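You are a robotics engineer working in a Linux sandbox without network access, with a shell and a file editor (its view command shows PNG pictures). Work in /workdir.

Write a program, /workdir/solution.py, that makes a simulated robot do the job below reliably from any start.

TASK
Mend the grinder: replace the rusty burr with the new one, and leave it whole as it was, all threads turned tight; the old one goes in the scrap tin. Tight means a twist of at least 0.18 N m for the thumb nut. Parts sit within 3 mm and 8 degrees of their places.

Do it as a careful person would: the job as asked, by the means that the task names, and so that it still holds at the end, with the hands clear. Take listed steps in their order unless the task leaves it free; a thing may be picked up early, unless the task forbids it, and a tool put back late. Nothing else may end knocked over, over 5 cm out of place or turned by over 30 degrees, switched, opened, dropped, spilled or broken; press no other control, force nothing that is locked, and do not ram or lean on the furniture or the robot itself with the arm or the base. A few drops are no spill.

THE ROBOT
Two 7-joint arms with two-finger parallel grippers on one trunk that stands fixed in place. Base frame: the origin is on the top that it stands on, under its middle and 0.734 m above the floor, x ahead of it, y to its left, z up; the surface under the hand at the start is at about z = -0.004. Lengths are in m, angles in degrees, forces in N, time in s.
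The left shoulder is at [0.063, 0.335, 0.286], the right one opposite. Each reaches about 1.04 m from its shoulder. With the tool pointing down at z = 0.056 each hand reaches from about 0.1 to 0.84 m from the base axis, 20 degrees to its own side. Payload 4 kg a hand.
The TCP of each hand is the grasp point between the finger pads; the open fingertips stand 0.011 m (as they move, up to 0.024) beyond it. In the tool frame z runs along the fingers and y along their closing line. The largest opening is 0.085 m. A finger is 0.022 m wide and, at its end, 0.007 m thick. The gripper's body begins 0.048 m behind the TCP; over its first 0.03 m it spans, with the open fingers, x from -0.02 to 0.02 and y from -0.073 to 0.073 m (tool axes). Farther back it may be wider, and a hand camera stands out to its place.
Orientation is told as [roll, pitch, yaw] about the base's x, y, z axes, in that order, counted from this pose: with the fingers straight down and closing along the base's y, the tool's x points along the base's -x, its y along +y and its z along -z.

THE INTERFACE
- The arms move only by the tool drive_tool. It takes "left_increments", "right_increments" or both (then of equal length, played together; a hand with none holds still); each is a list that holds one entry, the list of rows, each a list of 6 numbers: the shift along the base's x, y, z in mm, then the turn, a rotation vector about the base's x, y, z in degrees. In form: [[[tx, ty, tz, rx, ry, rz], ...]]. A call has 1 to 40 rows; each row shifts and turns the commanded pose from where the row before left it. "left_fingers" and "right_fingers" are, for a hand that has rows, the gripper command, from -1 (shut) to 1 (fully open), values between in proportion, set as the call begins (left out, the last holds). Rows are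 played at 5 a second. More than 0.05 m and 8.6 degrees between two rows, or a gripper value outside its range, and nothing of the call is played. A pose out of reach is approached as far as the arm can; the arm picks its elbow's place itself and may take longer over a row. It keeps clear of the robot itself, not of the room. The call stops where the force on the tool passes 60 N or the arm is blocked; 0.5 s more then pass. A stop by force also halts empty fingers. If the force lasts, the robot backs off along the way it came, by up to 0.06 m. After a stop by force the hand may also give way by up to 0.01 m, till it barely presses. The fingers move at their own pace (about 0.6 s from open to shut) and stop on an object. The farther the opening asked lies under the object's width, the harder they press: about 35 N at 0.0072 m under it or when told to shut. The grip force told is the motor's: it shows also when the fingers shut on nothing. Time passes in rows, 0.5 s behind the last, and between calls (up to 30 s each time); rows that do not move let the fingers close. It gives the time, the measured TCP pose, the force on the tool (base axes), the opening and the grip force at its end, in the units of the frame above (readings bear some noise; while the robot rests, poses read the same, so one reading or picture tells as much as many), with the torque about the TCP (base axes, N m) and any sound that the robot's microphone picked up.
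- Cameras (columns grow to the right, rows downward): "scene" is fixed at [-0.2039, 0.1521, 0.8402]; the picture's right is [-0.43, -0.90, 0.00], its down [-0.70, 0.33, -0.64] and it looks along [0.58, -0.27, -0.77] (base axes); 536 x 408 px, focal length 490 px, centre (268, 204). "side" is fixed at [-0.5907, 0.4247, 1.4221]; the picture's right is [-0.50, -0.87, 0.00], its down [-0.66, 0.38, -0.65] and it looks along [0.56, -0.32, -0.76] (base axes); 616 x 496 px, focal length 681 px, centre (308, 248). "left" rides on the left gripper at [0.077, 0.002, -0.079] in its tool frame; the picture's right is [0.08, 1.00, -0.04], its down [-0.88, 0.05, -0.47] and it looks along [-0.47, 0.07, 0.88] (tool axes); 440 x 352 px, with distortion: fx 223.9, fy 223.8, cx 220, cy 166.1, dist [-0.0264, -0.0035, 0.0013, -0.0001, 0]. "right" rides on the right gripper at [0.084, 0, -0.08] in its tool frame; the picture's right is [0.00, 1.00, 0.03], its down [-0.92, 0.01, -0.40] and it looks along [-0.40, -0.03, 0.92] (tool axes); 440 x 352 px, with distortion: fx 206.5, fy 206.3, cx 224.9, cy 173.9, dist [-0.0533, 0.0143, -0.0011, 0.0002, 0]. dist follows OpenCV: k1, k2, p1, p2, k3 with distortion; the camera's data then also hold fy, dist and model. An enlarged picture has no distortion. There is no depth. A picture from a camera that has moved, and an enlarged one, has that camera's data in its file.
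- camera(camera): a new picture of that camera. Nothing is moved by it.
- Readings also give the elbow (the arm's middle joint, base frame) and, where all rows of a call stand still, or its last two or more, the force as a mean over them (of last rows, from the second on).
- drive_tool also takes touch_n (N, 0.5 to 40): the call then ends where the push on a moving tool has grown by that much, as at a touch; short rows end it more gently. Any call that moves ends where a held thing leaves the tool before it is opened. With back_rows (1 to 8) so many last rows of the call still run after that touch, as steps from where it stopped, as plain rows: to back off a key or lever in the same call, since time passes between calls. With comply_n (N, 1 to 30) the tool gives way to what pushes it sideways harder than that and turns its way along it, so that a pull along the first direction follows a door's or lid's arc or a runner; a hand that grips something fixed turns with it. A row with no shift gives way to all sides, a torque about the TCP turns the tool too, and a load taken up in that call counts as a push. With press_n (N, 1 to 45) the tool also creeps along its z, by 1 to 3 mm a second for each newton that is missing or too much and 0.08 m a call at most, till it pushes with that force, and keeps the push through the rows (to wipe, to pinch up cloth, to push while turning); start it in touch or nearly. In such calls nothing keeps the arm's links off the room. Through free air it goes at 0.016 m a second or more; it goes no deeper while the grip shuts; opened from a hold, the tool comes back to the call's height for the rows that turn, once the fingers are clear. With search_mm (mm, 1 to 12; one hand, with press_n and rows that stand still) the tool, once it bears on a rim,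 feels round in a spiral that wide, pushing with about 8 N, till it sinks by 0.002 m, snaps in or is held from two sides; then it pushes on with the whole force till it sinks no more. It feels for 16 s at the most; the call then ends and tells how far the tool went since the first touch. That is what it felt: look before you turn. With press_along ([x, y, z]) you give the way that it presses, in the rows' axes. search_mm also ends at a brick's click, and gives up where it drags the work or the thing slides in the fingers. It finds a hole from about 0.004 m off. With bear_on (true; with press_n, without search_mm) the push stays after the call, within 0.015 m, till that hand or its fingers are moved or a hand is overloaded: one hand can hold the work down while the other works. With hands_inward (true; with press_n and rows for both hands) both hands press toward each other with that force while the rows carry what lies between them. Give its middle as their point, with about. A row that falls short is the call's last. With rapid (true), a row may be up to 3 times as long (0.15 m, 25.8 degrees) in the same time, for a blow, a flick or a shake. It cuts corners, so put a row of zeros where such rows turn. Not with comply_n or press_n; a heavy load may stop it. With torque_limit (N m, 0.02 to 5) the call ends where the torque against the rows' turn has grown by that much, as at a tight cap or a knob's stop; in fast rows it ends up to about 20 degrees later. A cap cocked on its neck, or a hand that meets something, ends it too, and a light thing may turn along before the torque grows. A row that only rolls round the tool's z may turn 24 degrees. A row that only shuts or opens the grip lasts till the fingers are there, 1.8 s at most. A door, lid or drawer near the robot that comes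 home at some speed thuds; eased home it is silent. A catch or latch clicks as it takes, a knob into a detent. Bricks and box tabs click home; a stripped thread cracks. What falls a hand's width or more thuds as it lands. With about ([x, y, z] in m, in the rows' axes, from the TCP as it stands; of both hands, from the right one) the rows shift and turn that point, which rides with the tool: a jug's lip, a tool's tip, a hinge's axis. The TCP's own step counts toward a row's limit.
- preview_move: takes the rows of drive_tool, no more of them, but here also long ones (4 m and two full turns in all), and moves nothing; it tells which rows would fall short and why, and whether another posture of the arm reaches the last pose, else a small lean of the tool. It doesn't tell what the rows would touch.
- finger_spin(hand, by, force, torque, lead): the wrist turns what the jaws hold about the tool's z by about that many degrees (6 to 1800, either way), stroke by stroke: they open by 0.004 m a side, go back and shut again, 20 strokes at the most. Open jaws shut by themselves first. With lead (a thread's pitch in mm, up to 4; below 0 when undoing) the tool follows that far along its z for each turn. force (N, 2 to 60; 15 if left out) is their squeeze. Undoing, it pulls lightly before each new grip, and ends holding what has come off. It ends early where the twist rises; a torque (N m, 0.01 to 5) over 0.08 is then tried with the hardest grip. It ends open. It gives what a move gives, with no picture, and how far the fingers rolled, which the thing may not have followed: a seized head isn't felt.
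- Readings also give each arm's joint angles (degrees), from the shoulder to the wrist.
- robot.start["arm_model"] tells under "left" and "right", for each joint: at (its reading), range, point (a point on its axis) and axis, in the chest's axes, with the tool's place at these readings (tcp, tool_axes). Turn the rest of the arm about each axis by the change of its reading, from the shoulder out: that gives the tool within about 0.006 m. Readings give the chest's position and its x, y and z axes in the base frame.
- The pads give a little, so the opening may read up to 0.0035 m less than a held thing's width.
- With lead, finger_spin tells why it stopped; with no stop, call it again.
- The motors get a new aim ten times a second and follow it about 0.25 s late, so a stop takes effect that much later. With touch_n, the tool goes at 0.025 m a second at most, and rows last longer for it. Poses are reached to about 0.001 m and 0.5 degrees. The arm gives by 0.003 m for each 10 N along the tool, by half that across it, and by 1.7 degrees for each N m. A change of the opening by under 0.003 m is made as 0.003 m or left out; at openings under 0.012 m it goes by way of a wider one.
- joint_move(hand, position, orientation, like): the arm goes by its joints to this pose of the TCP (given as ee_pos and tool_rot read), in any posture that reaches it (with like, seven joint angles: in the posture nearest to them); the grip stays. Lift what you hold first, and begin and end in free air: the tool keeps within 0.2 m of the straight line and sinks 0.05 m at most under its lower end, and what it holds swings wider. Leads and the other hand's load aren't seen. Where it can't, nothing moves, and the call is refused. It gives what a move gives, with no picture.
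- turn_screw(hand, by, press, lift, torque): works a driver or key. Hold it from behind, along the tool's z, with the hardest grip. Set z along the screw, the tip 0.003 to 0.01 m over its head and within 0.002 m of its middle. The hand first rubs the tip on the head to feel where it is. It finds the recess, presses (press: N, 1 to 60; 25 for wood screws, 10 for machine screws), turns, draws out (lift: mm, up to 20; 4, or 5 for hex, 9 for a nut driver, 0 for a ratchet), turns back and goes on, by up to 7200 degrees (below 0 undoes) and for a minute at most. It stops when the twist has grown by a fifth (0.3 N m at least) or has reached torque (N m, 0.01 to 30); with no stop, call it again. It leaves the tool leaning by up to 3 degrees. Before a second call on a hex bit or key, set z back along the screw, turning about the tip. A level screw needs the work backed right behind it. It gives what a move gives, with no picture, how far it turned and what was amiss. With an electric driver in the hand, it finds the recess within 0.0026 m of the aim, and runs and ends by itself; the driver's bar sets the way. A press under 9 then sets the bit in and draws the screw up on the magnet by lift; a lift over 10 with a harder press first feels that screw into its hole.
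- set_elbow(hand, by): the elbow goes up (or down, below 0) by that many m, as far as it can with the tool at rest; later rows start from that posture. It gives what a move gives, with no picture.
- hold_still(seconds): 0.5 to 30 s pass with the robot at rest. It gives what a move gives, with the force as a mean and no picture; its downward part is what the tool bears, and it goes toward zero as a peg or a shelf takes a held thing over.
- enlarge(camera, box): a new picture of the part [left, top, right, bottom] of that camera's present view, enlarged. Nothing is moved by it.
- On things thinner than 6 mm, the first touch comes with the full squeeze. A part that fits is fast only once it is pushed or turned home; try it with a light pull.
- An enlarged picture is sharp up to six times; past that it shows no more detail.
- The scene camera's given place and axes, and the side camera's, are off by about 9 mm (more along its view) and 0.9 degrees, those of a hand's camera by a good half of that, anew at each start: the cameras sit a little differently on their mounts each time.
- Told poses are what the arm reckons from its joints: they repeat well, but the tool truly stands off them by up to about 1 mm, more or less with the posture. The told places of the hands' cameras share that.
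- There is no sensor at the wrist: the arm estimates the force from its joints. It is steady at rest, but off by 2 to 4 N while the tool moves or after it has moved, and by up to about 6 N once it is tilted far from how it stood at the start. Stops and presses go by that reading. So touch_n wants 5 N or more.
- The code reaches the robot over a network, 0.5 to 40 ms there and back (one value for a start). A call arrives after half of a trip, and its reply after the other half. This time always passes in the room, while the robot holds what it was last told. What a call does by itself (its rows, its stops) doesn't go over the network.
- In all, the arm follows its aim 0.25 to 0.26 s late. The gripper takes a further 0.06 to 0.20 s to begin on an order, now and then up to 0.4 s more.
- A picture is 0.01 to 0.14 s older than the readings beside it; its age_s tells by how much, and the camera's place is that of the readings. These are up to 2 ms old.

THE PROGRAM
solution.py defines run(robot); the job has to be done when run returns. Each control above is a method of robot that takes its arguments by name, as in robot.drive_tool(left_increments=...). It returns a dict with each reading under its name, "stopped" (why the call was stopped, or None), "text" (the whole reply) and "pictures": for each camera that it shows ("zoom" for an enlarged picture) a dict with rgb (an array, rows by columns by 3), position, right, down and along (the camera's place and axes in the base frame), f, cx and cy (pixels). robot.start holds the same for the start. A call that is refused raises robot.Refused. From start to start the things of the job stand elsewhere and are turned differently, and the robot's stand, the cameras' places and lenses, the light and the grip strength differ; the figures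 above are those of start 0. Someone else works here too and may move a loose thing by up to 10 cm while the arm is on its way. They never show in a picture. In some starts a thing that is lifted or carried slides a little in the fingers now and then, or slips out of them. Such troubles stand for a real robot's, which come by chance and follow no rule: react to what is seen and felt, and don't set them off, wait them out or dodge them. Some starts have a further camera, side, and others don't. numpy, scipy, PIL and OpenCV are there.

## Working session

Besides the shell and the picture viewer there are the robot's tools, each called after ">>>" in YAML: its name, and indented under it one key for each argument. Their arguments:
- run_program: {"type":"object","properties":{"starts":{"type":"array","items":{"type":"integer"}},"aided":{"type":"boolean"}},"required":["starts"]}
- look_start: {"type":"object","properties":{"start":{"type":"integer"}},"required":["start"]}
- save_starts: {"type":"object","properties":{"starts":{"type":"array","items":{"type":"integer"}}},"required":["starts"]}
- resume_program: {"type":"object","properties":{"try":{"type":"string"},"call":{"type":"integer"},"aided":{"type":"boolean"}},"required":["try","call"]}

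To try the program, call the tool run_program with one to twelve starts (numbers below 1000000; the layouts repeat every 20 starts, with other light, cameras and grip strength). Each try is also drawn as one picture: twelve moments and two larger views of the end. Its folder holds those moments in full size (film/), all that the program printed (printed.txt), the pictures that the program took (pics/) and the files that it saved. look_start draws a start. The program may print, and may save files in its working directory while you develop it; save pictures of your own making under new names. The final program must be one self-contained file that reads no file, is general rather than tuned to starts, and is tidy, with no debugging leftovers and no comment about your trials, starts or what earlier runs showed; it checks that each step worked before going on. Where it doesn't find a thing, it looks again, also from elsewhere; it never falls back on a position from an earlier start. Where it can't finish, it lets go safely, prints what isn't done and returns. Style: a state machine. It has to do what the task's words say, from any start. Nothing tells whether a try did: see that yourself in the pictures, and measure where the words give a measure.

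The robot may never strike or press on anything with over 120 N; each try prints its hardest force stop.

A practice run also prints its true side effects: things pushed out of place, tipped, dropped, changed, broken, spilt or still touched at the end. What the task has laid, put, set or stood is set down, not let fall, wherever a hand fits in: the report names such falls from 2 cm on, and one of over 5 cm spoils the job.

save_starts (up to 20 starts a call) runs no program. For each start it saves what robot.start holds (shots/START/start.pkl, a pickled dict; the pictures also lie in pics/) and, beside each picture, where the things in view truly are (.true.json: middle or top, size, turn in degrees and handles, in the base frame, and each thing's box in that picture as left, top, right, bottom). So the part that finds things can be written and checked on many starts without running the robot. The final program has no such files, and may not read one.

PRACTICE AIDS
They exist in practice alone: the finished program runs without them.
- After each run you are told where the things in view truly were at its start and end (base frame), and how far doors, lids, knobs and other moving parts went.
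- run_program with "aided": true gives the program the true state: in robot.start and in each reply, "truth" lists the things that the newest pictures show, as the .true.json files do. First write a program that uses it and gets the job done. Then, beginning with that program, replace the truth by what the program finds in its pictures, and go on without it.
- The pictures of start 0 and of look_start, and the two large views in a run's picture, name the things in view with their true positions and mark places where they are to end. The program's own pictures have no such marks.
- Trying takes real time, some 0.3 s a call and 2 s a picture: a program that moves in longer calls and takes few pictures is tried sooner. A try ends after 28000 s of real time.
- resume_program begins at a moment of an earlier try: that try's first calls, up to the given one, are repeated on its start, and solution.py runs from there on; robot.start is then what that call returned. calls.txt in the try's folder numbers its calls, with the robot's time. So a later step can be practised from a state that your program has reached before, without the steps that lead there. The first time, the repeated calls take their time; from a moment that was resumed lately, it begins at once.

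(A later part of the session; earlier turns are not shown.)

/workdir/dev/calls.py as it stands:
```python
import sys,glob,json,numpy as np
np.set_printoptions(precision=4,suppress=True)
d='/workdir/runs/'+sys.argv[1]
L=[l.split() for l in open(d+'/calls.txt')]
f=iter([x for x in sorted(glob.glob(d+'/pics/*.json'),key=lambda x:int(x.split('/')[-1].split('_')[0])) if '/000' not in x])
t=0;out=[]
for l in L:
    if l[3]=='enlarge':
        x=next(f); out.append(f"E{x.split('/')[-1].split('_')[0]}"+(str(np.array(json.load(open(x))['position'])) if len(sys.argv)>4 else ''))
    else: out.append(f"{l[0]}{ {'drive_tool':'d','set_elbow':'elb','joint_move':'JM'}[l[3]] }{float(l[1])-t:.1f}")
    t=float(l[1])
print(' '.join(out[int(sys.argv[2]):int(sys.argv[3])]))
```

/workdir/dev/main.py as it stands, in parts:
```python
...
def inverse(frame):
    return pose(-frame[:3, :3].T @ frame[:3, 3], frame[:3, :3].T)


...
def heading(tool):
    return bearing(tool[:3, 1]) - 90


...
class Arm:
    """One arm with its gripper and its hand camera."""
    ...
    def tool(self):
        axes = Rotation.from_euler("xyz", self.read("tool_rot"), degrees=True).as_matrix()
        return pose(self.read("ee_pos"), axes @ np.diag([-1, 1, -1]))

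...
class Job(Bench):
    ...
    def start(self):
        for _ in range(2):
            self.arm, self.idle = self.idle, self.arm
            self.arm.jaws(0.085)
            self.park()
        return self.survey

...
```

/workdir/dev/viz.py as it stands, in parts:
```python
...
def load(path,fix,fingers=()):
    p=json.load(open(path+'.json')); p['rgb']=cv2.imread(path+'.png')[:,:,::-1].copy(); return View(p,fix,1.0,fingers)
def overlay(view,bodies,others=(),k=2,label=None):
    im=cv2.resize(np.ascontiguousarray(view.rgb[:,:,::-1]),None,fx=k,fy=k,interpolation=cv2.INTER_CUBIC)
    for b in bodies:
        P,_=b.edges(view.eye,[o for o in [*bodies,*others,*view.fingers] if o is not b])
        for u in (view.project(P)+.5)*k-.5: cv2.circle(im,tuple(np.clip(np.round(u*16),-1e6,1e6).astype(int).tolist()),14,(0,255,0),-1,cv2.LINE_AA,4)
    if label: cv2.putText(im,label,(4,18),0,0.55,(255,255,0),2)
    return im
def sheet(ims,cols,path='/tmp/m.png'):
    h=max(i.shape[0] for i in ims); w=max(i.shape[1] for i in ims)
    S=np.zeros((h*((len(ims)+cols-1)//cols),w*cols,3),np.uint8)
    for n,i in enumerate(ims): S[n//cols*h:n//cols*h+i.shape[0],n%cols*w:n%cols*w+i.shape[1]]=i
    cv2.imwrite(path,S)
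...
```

```bash
cd /workdir && cat src/00_head.py src/10_shapes.py src/30_arm.py
```

```text
"""Mend the coffee grinder: swap its rusty burr for the new one.

A state machine (class Job) takes the thumb nut, the crank and the hopper off, lays the
rusty burr in the scrap tin, and builds the grinder up again with the new burr.  Every part
is measured in the hand camera's pictures, by fitting its edges, just before it is gripped,
while it is held, and after it is let go.  Lengths are in m and angles in degrees, unless
said otherwise; a pose is a 4 x 4 matrix.
"""
import contextlib
import itertools
from functools import cached_property

import cv2
import numpy as np
from scipy.ndimage import gaussian_filter
from scipy.optimize import least_squares
from scipy.spatial.transform import Rotation

MM = 0.001
X, Y, Z = np.eye(3)


# ---------------------------------------------------------------- poses

def pose(at=(0, 0, 0), axes=np.eye(3)):
    result = np.eye(4)
    result[:3, :3], result[:3, 3] = axes, at
    return result


def turn(axis, angle):
    return Rotation.from_rotvec(np.asarray(axis, float) * angle, degrees=True).as_matrix()


def turn_between(a, b):
    """The rotation vector that takes pose a's axes to pose b's."""
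    return Rotation.from_matrix(b[:3, :3] @ a[:3, :3].T).as_rotvec(degrees=True)


def upright(at, yaw=0.0):
    return pose(at, turn(Z, yaw))


def shifted(frame, by):
    return pose(frame[:3, 3] + by, frame[:3, :3])


def turned(frame, by, about):
    """The pose after the rotation vector by has acted about a point."""
    axes = turn(by, 1)
    return pose(about + axes @ (frame[:3, 3] - about), axes @ frame[:3, :3])


def inverse(frame):
    return pose(-frame[:3, :3].T @ frame[:3, 3], frame[:3, :3].T)


def carry(frame, points):
    return np.asarray(points) @ frame[:3, :3].T + frame[:3, 3]


def norm(vectors):
    return np.sqrt(np.einsum("...i,...i", vectors, vectors))


def unit(vectors):
    return vectors / np.maximum(norm(vectors), 1e-12)[..., None]


def bearing(vector):
    return np.degrees(np.arctan2(vector[1], vector[0]))


def yaw_of(frame):
    return bearing(frame[:3, 0])


def tilt_of(frame):
    return np.degrees(np.arccos(np.clip(frame[2, 2], -1, 1)))


def wrap(angle, period=360.0):
    return (angle + period / 2) % period - period / 2


def grid(*axes):
    return np.stack(np.meshgrid(*axes, indexing="ij"), -1).reshape(-1, len(axes))


def span(half, step):
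    return np.arange(-round(half / step), round(half / step) + 1) * step
# ---------------------------------------------------------------- shapes (given in mm)

class Lathe:
    """A solid of revolution, from its closed (radius, height) outline.  rings number the corners
    that show as edges, sides the stretches whose silhouettes do."""

    def __init__(self, outline, rings, sides, x=0.0):
        self.outline = np.array(outline, float) * MM
        self.rings, self.sides, self.centre = rings, sides, X * x * MM

    @cached_property
    def mask(self):
        cells = np.round(self.outline / (0.1 * MM)).astype(np.int32) + 8
        mask = cv2.fillPoly(np.zeros(cells.max(0)[::-1] + 8, np.uint8), [cells], 1)
        mask[:, :8] = mask[:, 8:9]
        return cv2.erode(mask, np.ones((7, 7), np.uint8)) > 0

    def holds(self, points):
        points = points - self.centre
        cells = (np.stack([points[..., 2], norm(points[..., :2])], -1) / (0.1 * MM)).astype(int) + 8
        cells = np.clip(cells, 0, np.array(self.mask.shape) - 1)
        return self.mask[cells[..., 0], cells[..., 1]]

    def distance(self, points):
        """From the cylinder round it."""
        points = points - self.centre
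        (_, low), (radius, high) = self.outline.min(0), self.outline.max(0)
        return box_distance(np.stack([norm(points[..., :2]), points[..., 2]], -1), [-radius, low], [radius, high])

    @cached_property
    def pieces(self):
        """The corners of the convex pieces that make up its silhouette."""
        out = np.array([turn(Z, yaw)[:, 0] for yaw in np.arange(0, 360, 22.5)])
        rings = [self.centre + radius * out + height * Z for radius, height in self.outline]
        return np.concatenate([rings, np.roll(rings, 1, 0)], 1)

    def corners(self):
        return self.pieces[:, :16].reshape(-1, 3)

    def edges(self, eye, step):
        for radius, height in self.outline[self.rings]:
            angle = np.linspace(0, 2 * np.pi, max(16, int(2 * np.pi * radius / step)), endpoint=False)
            out = np.c_[np.cos(angle), np.sin(angle), 0 * angle]
            yield self.centre + radius * out + height * Z, np.cross(Z, out)
        eye = eye - self.centre
        for side in self.sides:
            (r0, z0), (r1, z1) = self.outline[side:side + 2]
            cosine = (r0 + (r1 - r0) * (eye[2] - z0) / (z1 - z0)) / max(norm(eye[:2]), 1e-9)
            for sign in (-1, 1) if abs(cosine) < 0.95 else ():
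                out = turn(Z, bearing(eye) + sign * np.degrees(np.arccos(cosine)))[:, 0]
                yield line(self.centre + r0 * out + z0 * Z, self.centre + r1 * out + z1 * Z, step)


class Bar:
    """A box from corner low to corner high, leant about x and turned about z."""

    def __init__(self, low, high, yaw=0.0, lean=0.0):
        self.low, self.high, self.axes = np.array(low) * MM, np.array(high) * MM, turn(Z, yaw) @ turn(X, lean)
        self.pieces = [self.corners()]

    def holds(self, points):
        points = points @ self.axes
        return np.all((points > self.low + 0.3 * MM) & (points < self.high - 0.3 * MM), -1)

    def distance(self, points):
        return box_distance(points @ self.axes, self.low, self.high)

    def corners(self):
        return grid(*zip(self.low, self.high)) @ self.axes.T

    def edges(self, eye, step):
        for y, z in itertools.product(*zip(self.low[1:], self.high[1:])):
            yield line(self.axes @ [self.low[0], y, z], self.axes @ [self.high[0], y, z], step)


def box_distance(points, low, high):
    beyond = np.maximum(low - points, points - high)
    return norm(np.maximum(beyond, 0)) + np.minimum(beyond.max(-1), 0)


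def line(a, b, step):
    count = max(2, int(norm(b - a) / step))
    return a + np.outer((np.arange(count) + 0.5) / count, b - a), np.tile(unit(b - a), (count, 1))


def tray(length, width):
    """The shape of a tin."""
    x, y = length / 2, width / 2
    return [Bar((-x, -y, 0), (x, y, 3)), *(Bar((2 - a, b - 3, 3), (a - 2, b, 27), yaw)
                                           for a, b, yaw in ((x, y, 0), (y, x, 90), (x, y, 180), (y, x, 270)))]


NUT = [Lathe([(3, 0), (8.6, 0), (8.6, 3), (12.5, 4.2), (12.5, 15), (11.4, 16), (5, 18.5), (0, 18.5), (0, 14), (3, 14)],
             [0, 1, 3, 4], [1, 3, 5])]
CRANK = [Lathe([(0, 0), (10.1, 0), (10.1, 11), (0, 11)], [1, 2], [1]),
         Lathe([(0, 3.5), (5.3, 3.5), (6.2, 9), (11, 13.5), (11, 25.5), (9.3, 28), (4.5, 31), (0, 31)],
               [3, 4], [2, 3, 5], x=80),
         Bar((8, -6.85, 0), (85, 6.85, 3.5)), *(Bar((-3.5, -3.5, 11), (3.5, 3.5, 11), yaw) for yaw in (0, 90))]
SPOKES = [Bar((10, -2.6, 47), (34, 2.6, 51), yaw) for yaw in (90, 210, 330)]
HOPPER = [Lathe([(21.2, 0), (24.8, 0), (24.8, 24), (43.35, 56), (40.3, 56), (21.2, 24)], [0, 1, 3, 4], [1, 2]),
          Lathe([(5.2, 42), (9.6, 42), (9.6, 80), (5.2, 80)], [2, 3], [1]), *SPOKES]
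BURR = [Lathe([(5.2, 0), (17.3, 0), (17.3, 8), (10.8, 20.3), (8.6, 21), (8.6, 37.7), (8, 38.5), (5.2, 38.5)],
              [0, 1, 2, 3, 5, 7], [2, 4])]
BASE = [Lathe([(25.5, 85), (29.7, 85), (29.7, 92.5), (25.5, 92.5)], [1, 2, 3], []),
        Lathe([(0, 85), (4.6, 85), (4.6, 165), (3, 165), (3, 177), (3, 187), (2, 188.3), (0, 188.3)], [6], [1, 4])]
CASE = [Bar((-65, -65, 0), (65, 65, 10)), Bar((-58, -58, 10), (58, 58, 85))]
LEAFLET = [Bar((-210, 0, 0), (210, 4, 305), lean=-29.8), Bar((-210, 0, 0), (210, 193, 4)),
           Bar((-190, 60, 0), (190, 193, 110)), Bar((-190, 110, 110), (190, 170, 200))]
STAND = [Lathe([(0, 0), (51, 0), (51, 30), (0, 30)], [], []), Bar((-45, -34, 20), (36, 31, 100)),
         Bar((-100, -34, 95), (72, 29, 115)), Bar((-40, -65, 100), (40, 25, 900), yaw=90, lean=-14),
         *(Bar((10, y - 50, 0), (110, y + 50, 200)) for y in (-330, 330))]
# ---------------------------------------------------------------- arms

PAD = 0.016  # a part is gripped this far beyond the TCP
GAP = 0.003  # the least room that a hand wants
REST = np.zeros((2, 6))  # rows that let the arm come to rest


class Trouble(Exception):
    """A step did not work."""


class NoWay(Trouble):
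    """A hand cannot get to a pose; it has not moved."""

    def __str__(self):
        return "there is no clear way for the hand"


class Limb(Body):
    """A part of the robot itself."""


def tool_pose(at, yaw, pitch=0.0, beyond=0.0):
    """The tool pose that has its point beyond the TCP at a place.  Pitch raises the camera."""
    axes = turn(Z, yaw) @ turn(Y, pitch) @ np.diag([-1, 1, -1])
    return pose(at - beyond * axes[:, 2], axes)


def heading(tool):
    return bearing(tool[:3, 1]) - 90


def straight(a, b, step=0.04):
    """Poses from a (left out) to b, each within one row of the last."""
    shift, twist = b[:3, 3] - a[:3, 3], turn_between(a, b)
    count = int(max(norm(shift) / step, norm(twist) / 8)) + 1
    return [pose(a[:3, 3] + shift * part, turn(twist, part) @ a[:3, :3]) for part in np.arange(1, count + 1) / count]


def rod(a, b, radius):
    end = norm(b - a) / MM + 45
    axes = Rotation.align_vectors([b - a], [Z])[0].as_matrix()
    return Limb([Lathe([(0, -45), (radius, -45), (radius, end), (0, end)], [], [])], pose(a, axes))


def fingers(opening):
    """The fingers' shape in the tool frame."""
    half = opening / 2 / MM
    tip = 24.5 - 57 + np.sqrt(57 ** 2 - (half - 5) ** 2)
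    return [Bar((-wide, half + inner, tip - back), (wide, half + outer, tip - front), yaw) for yaw in (0, 180)
            for wide, inner, outer, back, front in ((12, -0.3, 9, 40, -1), (9, 6, 16, 60, 10), (20, 4, 32, 75, 40))]


def hand_balls(opening):
    """Balls (x, y, z, radius) in the tool frame that cover pads, fingers, body, wrist and camera."""
    half = opening / 2
    pads = [(x, half + y, z, radius) for x in (-0.005, 0.005)
            for y, z, radius in ((0.0035, 0.017, 0.0075), (0.005, 0.004, 0.009), (0.007, -0.011, 0.011))]
    finger = np.array([*pads, (0, half + 0.016, -0.034, 0.022), (0, 0.030 + half / 2, -0.064, 0.026)])
    return np.vstack([finger, finger * [1, -1, 1, 1], grid([0], [0], span(0.08, 0.04) - 0.18, [0.046]),
                      (0.085, 0, -0.09, 0.034), (0.06, 0, -0.13, 0.036)])


class Arm:
    """One arm with its gripper and its hand camera."""

    def __init__(self, robot, side):
        self.robot, self.side, self.reading = robot, side, robot.start
        model = robot.start["arm_model"][side]
        joints = np.array(model["point"])
        self.shoulder = robot.start["chest position"] + np.r_[joints[0, :2], joints[1, 2]]
        self.links = norm(np.diff([joints[1], joints[3], joints[5], model["tcp"]], axis=0))
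        self.mirror = np.array([1, np.sign(self.shoulder[1]), 1])
        self.swing = np.sign(model["axis"][0][2])
        aside = self.mirror * [0.2, 0.6, 0.43]
        self.home = tool_pose(aside, self.easy_yaw(aside))
        self.fix, self.white, self.calibrated = np.zeros(6), np.ones(3), False
        self.stops, self.snags = [], []  # the poses that it last set out from, and those at which it got stuck
        self.lens = View(robot.start["pictures"][side], self.fix)
        self.lens.told = inverse(self.tool) @ self.lens.told
        self.take(robot.start)

    # readings

    def take(self, reading):
        """Take over a reading after which the commanded pose, aim, is the measured one."""
        self.reading = reading
        self.aim, self.samples = self.tool, 1

    def read(self, name):
        return np.array(self.reading[f"{self.side}_{name}"])

    @property
    def tool(self):
        axes = Rotation.from_euler("xyz", self.read("tool_rot"), degrees=True).as_matrix()
        return pose(self.read("ee_pos"), axes @ np.diag([-1, 1, -1]))

    @property
    def opening(self):
        return float(self.read("gripper_width"))

    @property
    def twist(self):
        return float(self.read("ft_torque")[2])

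    @property
    def bent_back(self):
        """Whether the shoulder or the wrist has bent over backward."""
        angles = self.read("joint angles")
        return angles[5] < 0 or angles[1] < -15 and abs(angles[2]) > 90

    @property
    def wound(self):
        """Whether a joint that rolls is at its end."""
        return abs(self.read("joint angles")[::2]).max() > 173

    def bodies(self):
        """This arm, as something for the other to keep clear of."""
        chain = [self.shoulder * [1, 1, 0], self.shoulder, self.read("elbow"),
                 carry(self.tool, -Z * self.links[2]), self.tool[:3, 3]]
        return [rod(*link) for link in zip(chain, chain[1:], (59, 59, 55, 50))]

    # pictures

    def picture(self, box):
        picture = self.robot.enlarge(camera=self.side, box=[int(edge) for edge in box])["pictures"]["zoom"]
        return View(picture, self.fix, self.white, [Body(fingers(self.opening), self.tool)])

    def look(self, body, margin):
        """An enlarged view of a body and a margin round it."""
        near = carry(inverse(self.tool), body.corners())[:, None] + margin * unit(grid(*[(-1, 0, 1)] * 3))
        pixels = np.clip(self.lens.project(near).reshape(-1, 2), 0, self.lens.size)
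        half = np.clip(np.max(np.ptp(pixels, axis=0) / self.lens.size), 0.18, 1) * self.lens.size / 2
        middle = np.clip((pixels.min(0) + pixels.max(0)) / 2, half, self.lens.size - half)
        return self.picture([*(middle - half), *(middle + half)])

    def look_round(self):
        """Two views that cover all that the fingers leave free."""
        return [self.picture(np.multiply(box, np.tile(self.lens.size, 2)))
                for box in ((0, 0, 0.6, 0.6), (0.4, 0, 1, 0.6))]

    # planning

    def easy_yaw(self, at):
        """The yaw with the wrist in the middle of its range: the camera faces the shoulder."""
        return bearing(at - self.shoulder) + 180

    def posture(self, tools, sway=0.0):
        """Elbow, wrist and the joints' least distance from their limits, with the elbow swayed so far from up."""
        upper, fore, hand = self.links
        ahead, along = tools[:, :3, 0], tools[:, :3, 2]
        wrist = tools[:, :3, 3] - hand * along
        far, out = norm(wrist - self.shoulder), unit(wrist - self.shoulder)
        cosine = np.clip((upper ** 2 + far ** 2 - fore ** 2) / (2 * upper * far), -1, 1)[:, None]
        up = Rotation.from_rotvec(out * sway, degrees=True).apply(unit(Z - out * out[:, 2:]))
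        elbow = self.shoulder + upper * (cosine * out + np.sqrt(1 - cosine ** 2) * up)
        forearm = unit(wrist - elbow)
        fold = np.degrees(np.arccos(np.clip((far ** 2 - upper ** 2 - fore ** 2) / (2 * upper * fore), -1, 1)))
        bend = np.degrees(np.arccos((forearm * along).sum(1)))
        roll = bearing([(forearm * ahead).sum(1), (forearm * tools[:, :3, 1]).sum(1)])
        snags = [norm((tools - snag)[:, :3, 3]) / MM + 90 * norm(ahead - snag[:3, 0]) - 30 for snag in self.snags]
        return elbow, wrist, np.min([fold - 15, 141 - fold, bend - 10, 114 - bend, (175 - abs(roll)) / 2, *snags,
                                     165 - abs(bearing(out.T)), (far * norm(out[:, :2]) - 0.15) / (3 * MM)], 0)

    def elbow_room(self, tools, bodies, sway):
        """For each tool pose, the gap between the swayed arm and the things that the robot does not dodge itself."""
        elbow, wrist, _ = self.posture(tools, sway)
        centres = np.vstack([np.linspace(wrist, elbow, 8), np.linspace(elbow, self.shoulder, 8)[1:-2]])
        gaps = [body.distance(centres).min(0) - 0.064 for body in bodies if not isinstance(body, Limb)]
        return np.min([np.ones(len(tools)), *gaps], 0)

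    def room(self, tools, opening, bodies, load=()):
        """For each tool pose, the gap between the bodies and the hand, its load and the arm."""
        elbow, wrist, _ = self.posture(tools)
        balls = np.vstack([hand_balls(opening), np.c_[np.reshape(load, (-1, 3)), np.zeros(len(load))]])
        centres = np.hstack([balls[:, :3] @ tools[:, :3, :3].transpose(0, 2, 1) + tools[:, None, :3, 3],
                             np.linspace(wrist, elbow, 7, axis=1)])
        gaps = np.min([body.distance(centres) - np.r_[balls[:, 3], [0.052] * 7] for body in bodies], (0, 2))
        return np.min([gaps, *(self.elbow_room(tools, bodies, sway) for sway in (-25, 25))], 0)

    def merit(self, tools, rise, opening, bodies, gap=GAP, load=()):
        """How well the tool can go to each pose and straight up from it: under 0 not, 1 with ease."""
        ups = np.unique(np.linspace(0, rise, 4))
        tools = np.array([shifted(tool, Z * up) for tool in tools for up in ups])
        ease = np.array([self.posture(tools)[2] / 25, (self.room(tools, opening, bodies, load) - gap) / 0.03])
        ease = ease.reshape(2, -1, len(ups)).min(2)
        return np.minimum(ease.min(0), 1) + 0.02 * np.clip(ease, 0, 3).sum(0) * (ease.min(0) > 0)

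    def arc(self, a, b, height, bulge):
        """Poses from over a to over b: round the shoulder, at that height at least, and within reach."""
        outs = [(tool[:3, 3] - self.shoulder)[:2] for tool in (a, b)]
        yaws = [bearing(out) + 180 + wrap(heading(tool) - bearing(out) - 180) for out, tool in zip(outs, (a, b))]
        leans = [pose(axes=turn(Z, -yaw) @ tool[:3, :3]) for yaw, tool in zip(yaws, (a, b))]
        ends = np.array([[bearing(out), norm(out), max(tool[2, 3], height) - self.shoulder[2], yaw]
                         for out, tool, yaw in zip(outs, (a, b), yaws)])
        count = int(max(*abs(ends[1] - ends[0]) / [3, 0.025, 0.025, 7], abs(bulge) / 0.01)) + 2
        for part in np.linspace(0, 1, count):
            angle, far, up, yaw = ends[0] + part * (ends[1] - ends[0])
            out, axes = turn(Z, angle)[:, 0], turn(Z, yaw) @ turn(turn_between(*leans), part) @ leans[0][:3, :3]
            at = (far + bulge * np.sin(np.pi * part)) * out + up * Z
            wrist = at - self.links[2] * axes[:, 2]
            beyond = norm(wrist[:2]) - np.sqrt(max((self.links[:2].sum() - 0.014) ** 2 - wrist[2] ** 2, 0))
            yield pose(self.shoulder + at - max(beyond, 0) * unit(wrist * [1, 1, 0]), axes)

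    def route(self, start, goal, bodies, load):
        """The lowest way up, across and down that is in reach and clear of the bodies."""
        routes = []
        for height, bulge in itertools.product(np.arange(min(start[2, 3], goal[2, 3]), 0.48, 0.03), (0, 0.1, -0.1)):
            corners = [start, *self.arc(start, goal, height, bulge), goal]
            path = np.array([start] + [tool for a, b in zip(corners, corners[1:]) for tool in straight(a, b)])
            room, ease = self.room(path, self.opening, bodies, load), self.posture(path)[2]
            need = np.min([room[end] - 0.003 + 0.2 * norm(path[:, :2, 3] - path[end, :2, 3]) for end in (0, -1)], 0)
            strain = max(min(0, ease[0] - 1) - ease.min(), 0)
            routes.append((min((room - np.minimum(need, 0.03)).min(), 0) - 0.005 * strain, path[1:]))
            if routes[-1][0] == 0:
                break
        spare, path = max(routes, key=lambda entry: entry[0], default=(-1, None))
        if spare < -0.018:
            raise NoWay
        return path

    def way_to(self, goal, bodies, load):
        """A route to a pose: if need be by way of home, or first back through the hand's last stops."""
        for stops in (self.stops[:count] + via for count in range(len(self.stops) + 1) for via in ([], [self.home])):
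            with contextlib.suppress(NoWay):
                return np.vstack([self.route(a, b, bodies, load) for a, b in zip([self.aim, *stops], [*stops, goal])])
        raise NoWay

    # moves

    def drive(self, rows, opening=None, **options):
        """Play rows of shifts (m) and turns; give why they were stopped, if they were."""
        if opening is not None:
            options[f"{self.side}_fingers"] = float(np.clip(opening / 0.0425 - 1, -1, 1))
        for some in np.split(np.array(rows), range(40, len(rows), 40)):
            options[f"{self.side}_increments"] = [(some / [MM, MM, MM, 1, 1, 1]).tolist()]
            self.reading = self.robot.drive_tool(**options)
            for row in some:
                self.aim = shifted(turned(self.aim, row[3:], self.aim[:3, 3]), row[:3])
            astray = norm((self.tool - self.aim)[:3, 3]) > 0.005 or norm(turn_between(self.tool, self.aim)) > 3
            if self.reading["stopped"] or astray or "press_n" in options:
                self.take(self.reading)
                return self.reading["stopped"] or "the hand did not follow"
        return None

    def follow(self, path, **options):
        path = [self.aim, *straight(self.aim, path[0]), *path[1:]]
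        rows = [np.r_[b[:3, 3] - a[:3, 3], turn_between(a, b)] for a, b in zip(path, path[1:])]
        return self.drive([*rows, *REST], **options)

    def go(self, path, **options):
        """Follow a path through free air.  The poses reached scatter round the aim, which their mean corrects."""
        stopped = self.follow(path, **options)
        if stopped:
            raise Trouble(stopped)
        shift, twist = (self.tool - self.aim)[:3, 3], turn_between(self.aim, self.tool)
        self.samples = min(self.samples + 1, 8) if norm(shift) < 1.6 * MM and norm(twist) < 1.2 else 1
        self.aim = shifted(turned(self.aim, twist / self.samples, self.aim[:3, 3]), shift / self.samples)

    def move(self, goal, step=0.03, **options):
        self.go(straight(self.aim, goal, step), **options)

    def rise(self, by, step=0.015, **options):
        self.move(shifted(self.aim, Z * by), step, **options)

    def feel(self, goal, step=0.002, force=6):
        """Move gently up or down; tell whether something was touched.  A touch leaves the aim on its line."""
        touched = bool(self.follow(straight(self.aim, goal, step), touch_n=force))
        if touched and norm((self.tool - goal)[:2, 3]) < 0.003 and norm(turn_between(self.tool, goal)) < 2:
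            self.aim = shifted(goal, Z * (self.tool - goal)[2, 3])
        return touched

    def roll(self, angle, rise=0.0, step=23.5):
        """Turn about the tool's own axis, counterclockwise from above."""
        count = int(abs(angle) / step) + 1
        stopped = self.drive([np.r_[Z * rise, -self.aim[:3, 2] * angle] / count] * count)
        if stopped:
            raise Trouble(stopped)

    def jaws(self, opening):
        self.drive(REST[:1], opening)

    def raise_elbow(self, sag):
        """Put the elbow up again if it has sunk by more than that."""
        if self.posture(self.tool[None])[0][0, 2] - self.read("elbow")[2] > sag:
            self.take(self.robot.set_elbow(hand=self.side, by=0.2))

    def travel(self, goal, bodies, load):
        """Go to a pose.  The elbow sways on the way: where that matters, stop often to put it up."""
        path, self.stops = self.way_to(goal, bodies, load), [self.aim, *self.stops[:2]]
        free = all(min(self.posture(path, sway)[2].min(), self.elbow_room(path, bodies, sway).min()) > 0
                   for sway in span(75, 15))
        for leg in np.array_split(path, 1 if free else len(path) // 6 + 1):
            self.raise_elbow(0.12 if free else 0.035)
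            opening = self.opening
            try:
                self.go(leg)
            except Trouble:
                if abs(self.opening - opening) < 0.003:
                    self.snags.append(self.tool)
                raise

    def stow(self):
        """Go home by the joints, into a posture with each of them near its middle."""
        at = self.home[:3, 3]
        self.take(self.robot.joint_move(
            hand=self.side, position=at.tolist(), orientation=[0, 0, float(wrap(self.easy_yaw(at)))],
            like=[float(self.swing * bearing(at - self.shoulder)), 0, 0, 87, 0, 93, 0]))
```

```bash
cd /workdir && cat runs/048_start3125/printed.txt | head -40; cd dev && python calls.py 048_start3125 420 470 p; ls ../runs/048_start3125/pics | awk -F_ '$1>=425 && $1<=462' | grep png; cat viz.py | head -50
```

```text
Setback: the thumb nut is not on the shaft
Setback: the thumb nut cannot be seen or reached
Setback: the thumb nut cannot be seen or reached
Setback: the thumb nut cannot be seen or reached
Setback: the thumb nut cannot be seen or reached
Setback: the thumb nut cannot be seen or reached
Setback: the thumb nut cannot be seen or reached
Not done: thumb nut to the table; hopper to the grinder; crank to the grinder; thumb nut to the grinder
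E469[0.1218 0.2275 0.3773] E470[0.1218 0.2275 0.3773] E471[0.1218 0.2275 0.3773] 424d5.4 E473[-0.0074  0.2357  0.378 ] E474[-0.0074  0.2357  0.378 ] 427d6.7 E476[ 0.5055 -0.2253  0.5387] E477[ 0.5055 -0.2253  0.5387] 430d1.6 431d1.5 E480[ 0.5021 -0.2052  0.4991] E481[ 0.5021 -0.2052  0.4991] 434d2.1 435d1.9 436d1.7 437d1.7 E487[ 0.2506 -0.0178  0.5083] E488[ 0.2506 -0.0178  0.5083] E489[ 0.2506 -0.0177  0.5082] E490[ 0.2506 -0.0177  0.5082] 442d2.4 443d1.9 444d1.9 445d2.0 446d1.9 447d1.9 E497[ 0.4155 -0.4407  0.5162] E498[ 0.4155 -0.4407  0.5162] 450d4.4 E500[ 0.6428 -0.0594  0.5111] E501[ 0.6428 -0.0594  0.5111] 453d3.4 E503[0.329  0.0612 0.5111] E504[0.329  0.0612 0.5111] E505[0.3289 0.0612 0.5111] 457d2.6 458d2.1 459d2.1 460d2.2 461d2.1 462d2.1 463d2.0 464d2.1 465d2.1 466d2.1 467d2.0 468d1.9 E519[0.503  0.2178 0.5355] E520[0.503  0.2178 0.5355]
428_zoom.png
433_zoom.png
440_zoom.png
443_zoom.png
450_zoom.png
457_zoom.png
import sys; sys.path.insert(0,'/workdir/dev')
from main import *
import json,pickle,glob
np.set_printoptions(precision=2,suppress=True,linewidth=200)
def load(path,fix,fingers=()):
    p=json.load(open(path+'.json')); p['rgb']=cv2.imread(path+'.png')[:,:,::-1].copy(); return View(p,fix,1.0,fingers)
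def overlay(view,bodies,others=(),k=2,label=None):
    im=cv2.resize(np.ascontiguousarray(view.rgb[:,:,::-1]),None,fx=k,fy=k,interpolation=cv2.INTER_CUBIC)
    for b in bodies:
        P,_=b.edges(view.eye,[o for o in [*bodies,*others,*view.fingers] if o is not b])
        for u in (view.project(P)+.5)*k-.5: cv2.circle(im,tuple(np.clip(np.round(u*16),-1e6,1e6).astype(int).tolist()),14,(0,255,0),-1,cv2.LINE_AA,4)
    if label: cv2.putText(im,label,(4,18),0,0.55,(255,255,0),2)
    return im
def sheet(ims,cols,path='/tmp/m.png'):
    h=max(i.shape[0] for i in ims); w=max(i.shape[1] for i in ims)
    S=np.zeros((h*((len(ims)+cols-1)//cols),w*cols,3),np.uint8)
    for n,i in enumerate(ims): S[n//cols*h:n//cols*h+i.shape[0],n%cols*w:n%cols*w+i.shape[1]]=i
    cv2.imwrite(path,S)
import main as _m
_m.TIN=TIN=tray(111,85)
def job_at(path):
    class U(pickle.Unpickler):
        def persistent_load(s,k): return None if k=='robot' else getattr(_m,k)
    return U(open(path,'rb')).load()
def pic_of(d,n):
    calls=[int(l.split()[0].strip(':.')) for l in open(d+'/calls.txt') if 'enlarge' in l]
    return sorted(glob.glob(d+'/pics/*zoom.png'),key=lambda p:int(p.split('/')[-1].split('_')[0]))[calls.index(n) if n in calls else int(np.argmin(abs(np.array(calls)-n)))][:-4]
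SH={'thumb nut':'NUT','grinder crank':'CRANK','brass hopper':'HOPPER','burr':'BURR','grinder base':'BASE'}
def fit_at(run,n):
    d='/workdir/runs/'+run; r=pickle.load(open(d+'/fits/%03d.pkl'%n,'rb'))
    return load(pic_of(d,n),r['fix'],[Body(fingers(r['opening']),r['tool'])]),Body(getattr(_m,SH[r['name']]),r['frame'],r['scale']),r
Bar.pieces=cached_property(lambda s:[s.corners()]); Bar.pieces.__set_name__(Bar,"pieces")
def upd(j):
    j.visited=[]
    j.known[0]=Limb(STAND,pose())
    for p,q in zip(j.parts,grinder_parts()):
        for k,v in q.__dict__.items(): p.__dict__.setdefault(k,v)
        p.lies=q.lies; p.__class__=type(q)
    return j
def bname(b): return getattr(b,'name',None) or next((k for k in 'STAND LEAFLET CASE BASE'.split() if getattr(_m,k) is b.shape),type(b).__name__)
_job_at=job_at
def job_at(p):
    j=_job_at(p); j.__dict__.setdefault('misses',[]); j.__dict__.setdefault('tippings',3); j.__dict__.setdefault('tried',[]); [a.__dict__.setdefault('snags',[]) for a in (j.arm,j.idle)]; return j
```

```bash
cd /workdir/dev && cat > /tmp/a.py <<'E'
import sys; sys.path.insert(0,'/workdir/dev')
from viz import *
d='/workdir/runs/048_start3125/pics/'
S=pickle.load(open('/workdir/shots/3125/start.pkl','rb'))
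class R: start=S
arm=Arm(R,'right'); fix=arm.fix
ims=[]
for i in (428,433,440,443,450,457):
    v=load(d+'%03d_zoom'%i,fix); tool=v.told@inverse(arm.lens.told)
    print(i,tool[:3,3]*1000,tool[:3,2],heading(tool))
    ims.append(overlay(v,[],k=1,label=str(i)))
sheet(ims,3)
E
python /tmp/a.py; grep -n "" ../runs/048_start3125/calls.txt | sed -n 378,412p; ls ../runs/048_start3125 ../runs/048_start3125/film
```

```text
428 [255.13  33.79  74.85] [-0.  0. -1.] -120.10861170695203
433 [254.96  34.66  60.57] [-0.  0. -1.] -120.09085437498288
440 [103.3  205.91 232.69] [ 0. -0. -1.] 50.549123715645635
443 [ 54.5  194.21 219.69] [ 0. -0. -1.] 50.55379875402204
450 [ 54.59 194.45 202.48] [-0. -0. -1.] 50.617650692051484
457 [ 54.34 193.17 248.8 ] [ 0.  0. -1.] 45.52812453826024
378:378 601.0 s drive_tool
379:379 603.1 s drive_tool
380:380 605.0 s drive_tool
381:381 607.0 s drive_tool
382:382 607.0 s enlarge
383:383 608.2 s drive_tool
384:384 611.3 s drive_tool
385:385 612.5 s drive_tool
386:386 615.0 s drive_tool
387:387 615.0 s enlarge
388:388 617.4 s drive_tool
389:389 619.5 s drive_tool
390:390 621.4 s drive_tool
391:391 623.4 s drive_tool
392:392 625.3 s drive_tool
393:393 625.3 s enlarge
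394:394 627.0 s drive_tool
395:395 628.1 s drive_tool
396:396 628.1 s enlarge
397:397 629.7 s drive_tool
398:398 631.3 s drive_tool
399:399 634.6 s drive_tool
400:400 635.8 s drive_tool
401:401 637.1 s drive_tool
402:402 638.8 s drive_tool
403:403 638.9 s enlarge
404:404 639.9 s drive_tool
405:405 640.6 s drive_tool
406:406 642.3 s drive_tool
407:407 643.5 s drive_tool
408:408 646.7 s set_elbow
409:409 648.3 s drive_tool
410:410 648.3 s enlarge
411:411 650.7 s drive_tool
412:412 652.8 s drive_tool
../runs/048_start3125:
calls.txt
film
film.png
pics
printed.txt
solution.py

../runs/048_start3125/film:
00_0s.png
01_58s.png
02_142s.png
03_221s.png
04_426s.png
05_653s.png
06_900s.png
07_1107s.png
08_1518s.png
09_1868s.png
10_2422s.png
11_2666s.png
```

View /tmp/m.png

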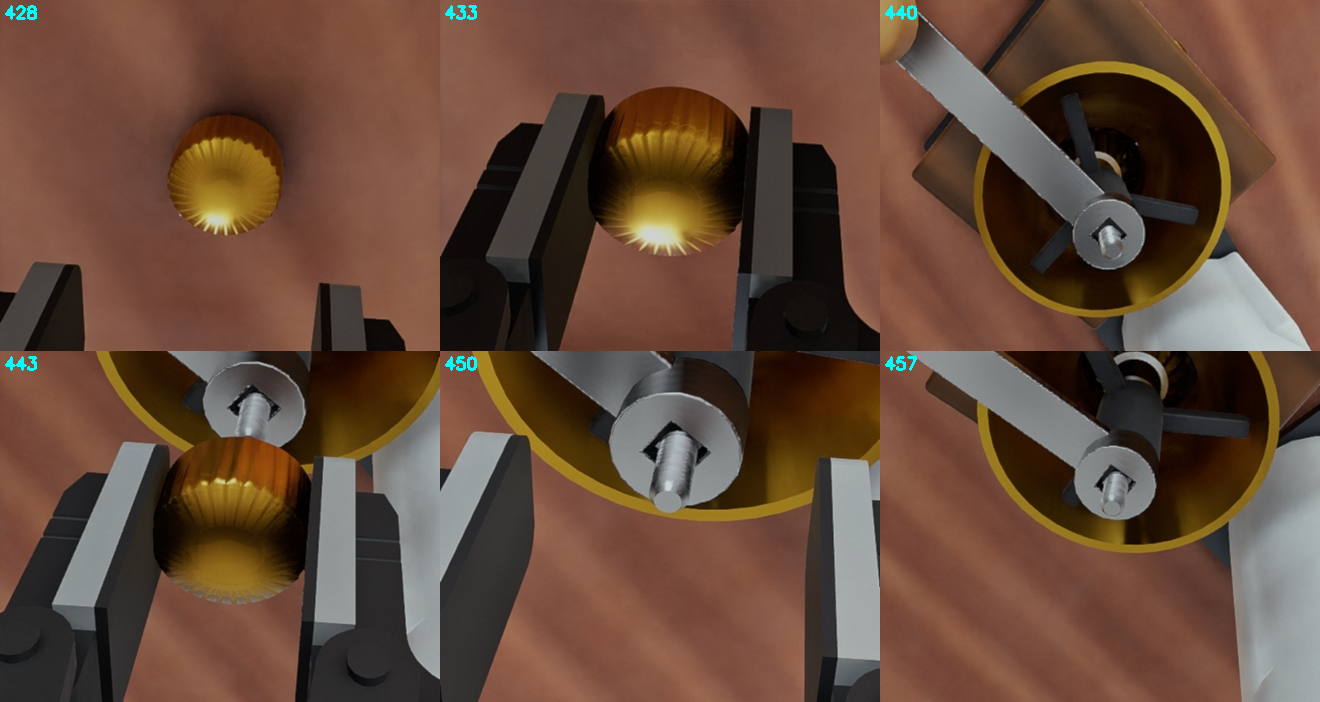

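```bash
cd /workdir/dev && cat thread.py; python calls.py 048_start3125 378 406; python calls.py 050_start3125 340 440
```

```text
import glob,re,numpy as np
np.set_printoptions(precision=1,suppress=True,linewidth=200)
num=lambda s: np.array(s.replace(',',' ').split(),float)
for d in sorted(glob.glob('/workdir/runs/0*_start*')):
    try: L=open(d+'/log.txt').read().split('\n')
    except: continue
    for i,l in enumerate(L):
        if 'STATE start_thread' in l:
            try:
                h=[x for x in L[:i] if 'fit sight brass' in x][-1]; m=re.findall(r'\[(.*?)\]',h); hop=num(m[0])-num(m[1])
                s=float(re.findall(r'CAL.* s (\S+)','\n'.join(L))[0]); seat=hop+[0,0,91.5*s]
                a=re.findall(r'\[(.*?)\]',L[i-1]); b=re.findall(r'\[(.*?)\]',L[i+1]); rows=L[i+1].split()[5]
                n=[x for x in L[i:i+12] if 'fit sight thumb' in x][0]; m=re.findall(r'\[(.*?)\]',n)
                print(d[14:].replace('start',''),rows,'F',num(b[2]),'dz %.1f'%(num(b[0])-num(a[0]))[2],'nut-seat',num(m[0])-num(m[1])-seat,'tilt',re.search(r'true\) (\d+)',n)[1],'tool-seat',num(b[0])-seat-[0,0,16+11.3*s])
            except Exception as e: print(d[14:],'?')
379d2.1 380d1.9 381d2.0 E428 383d1.2 384d3.1 385d1.2 386d2.5 E433 388d2.4 389d2.1 390d1.9 391d2.0 392d1.9 E440 394d1.7 395d1.1 E443 397d1.6 398d1.6 399d3.3 400d1.2 401d1.3 402d1.7 E450 404d1.0 405d0.7 406d1.7
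341d1.9 E386 343d1.2 344d2.1 345d1.7 346d1.7 E391 348d1.3 349d3.1 350d1.1 351d2.6 E396 353d2.7 354d2.1 355d2.2 356d2.1 357d2.1 358d2.1 359d2.0 360d1.9 E406 362d1.8 363d1.1 E409 365d1.6 366d1.8 367d3.3 368d1.6 369d1.1 370d1.8 E416 372d1.2 373d1.1 374d1.7 375d0.9 376d1.8 E423 378d1.2 379d1.0 380d1.6 381d1.1 382d1.9 E429 384d1.2 385d1.7 386d1.7 387d1.8 388d1.8 E435 390d1.2 391d1.5 392d1.7 393d1.1 394d1.8 E441 396d1.2 397d1.1 398d1.7 399d0.9 400d1.6 E448 402d1.2 403d0.9 404d1.7 405d1.1 406d1.8 E454 408d1.2 409d1.4 410d1.7 411d0.9 412d1.6 E460 414d1.2 415d1.1 416d1.7 417d0.9 418d1.6 E466 420d1.3 421d1.1 422d1.6 423d1.0 424d2.4 E472 426d2.0 427d1.1 428d1.6 429d0.9 430d1.8 E479 432d1.2 433d1.0 434d1.6 435d1.1 436d1.7 E485 438d1.2 439d1.2 440d1.7
```

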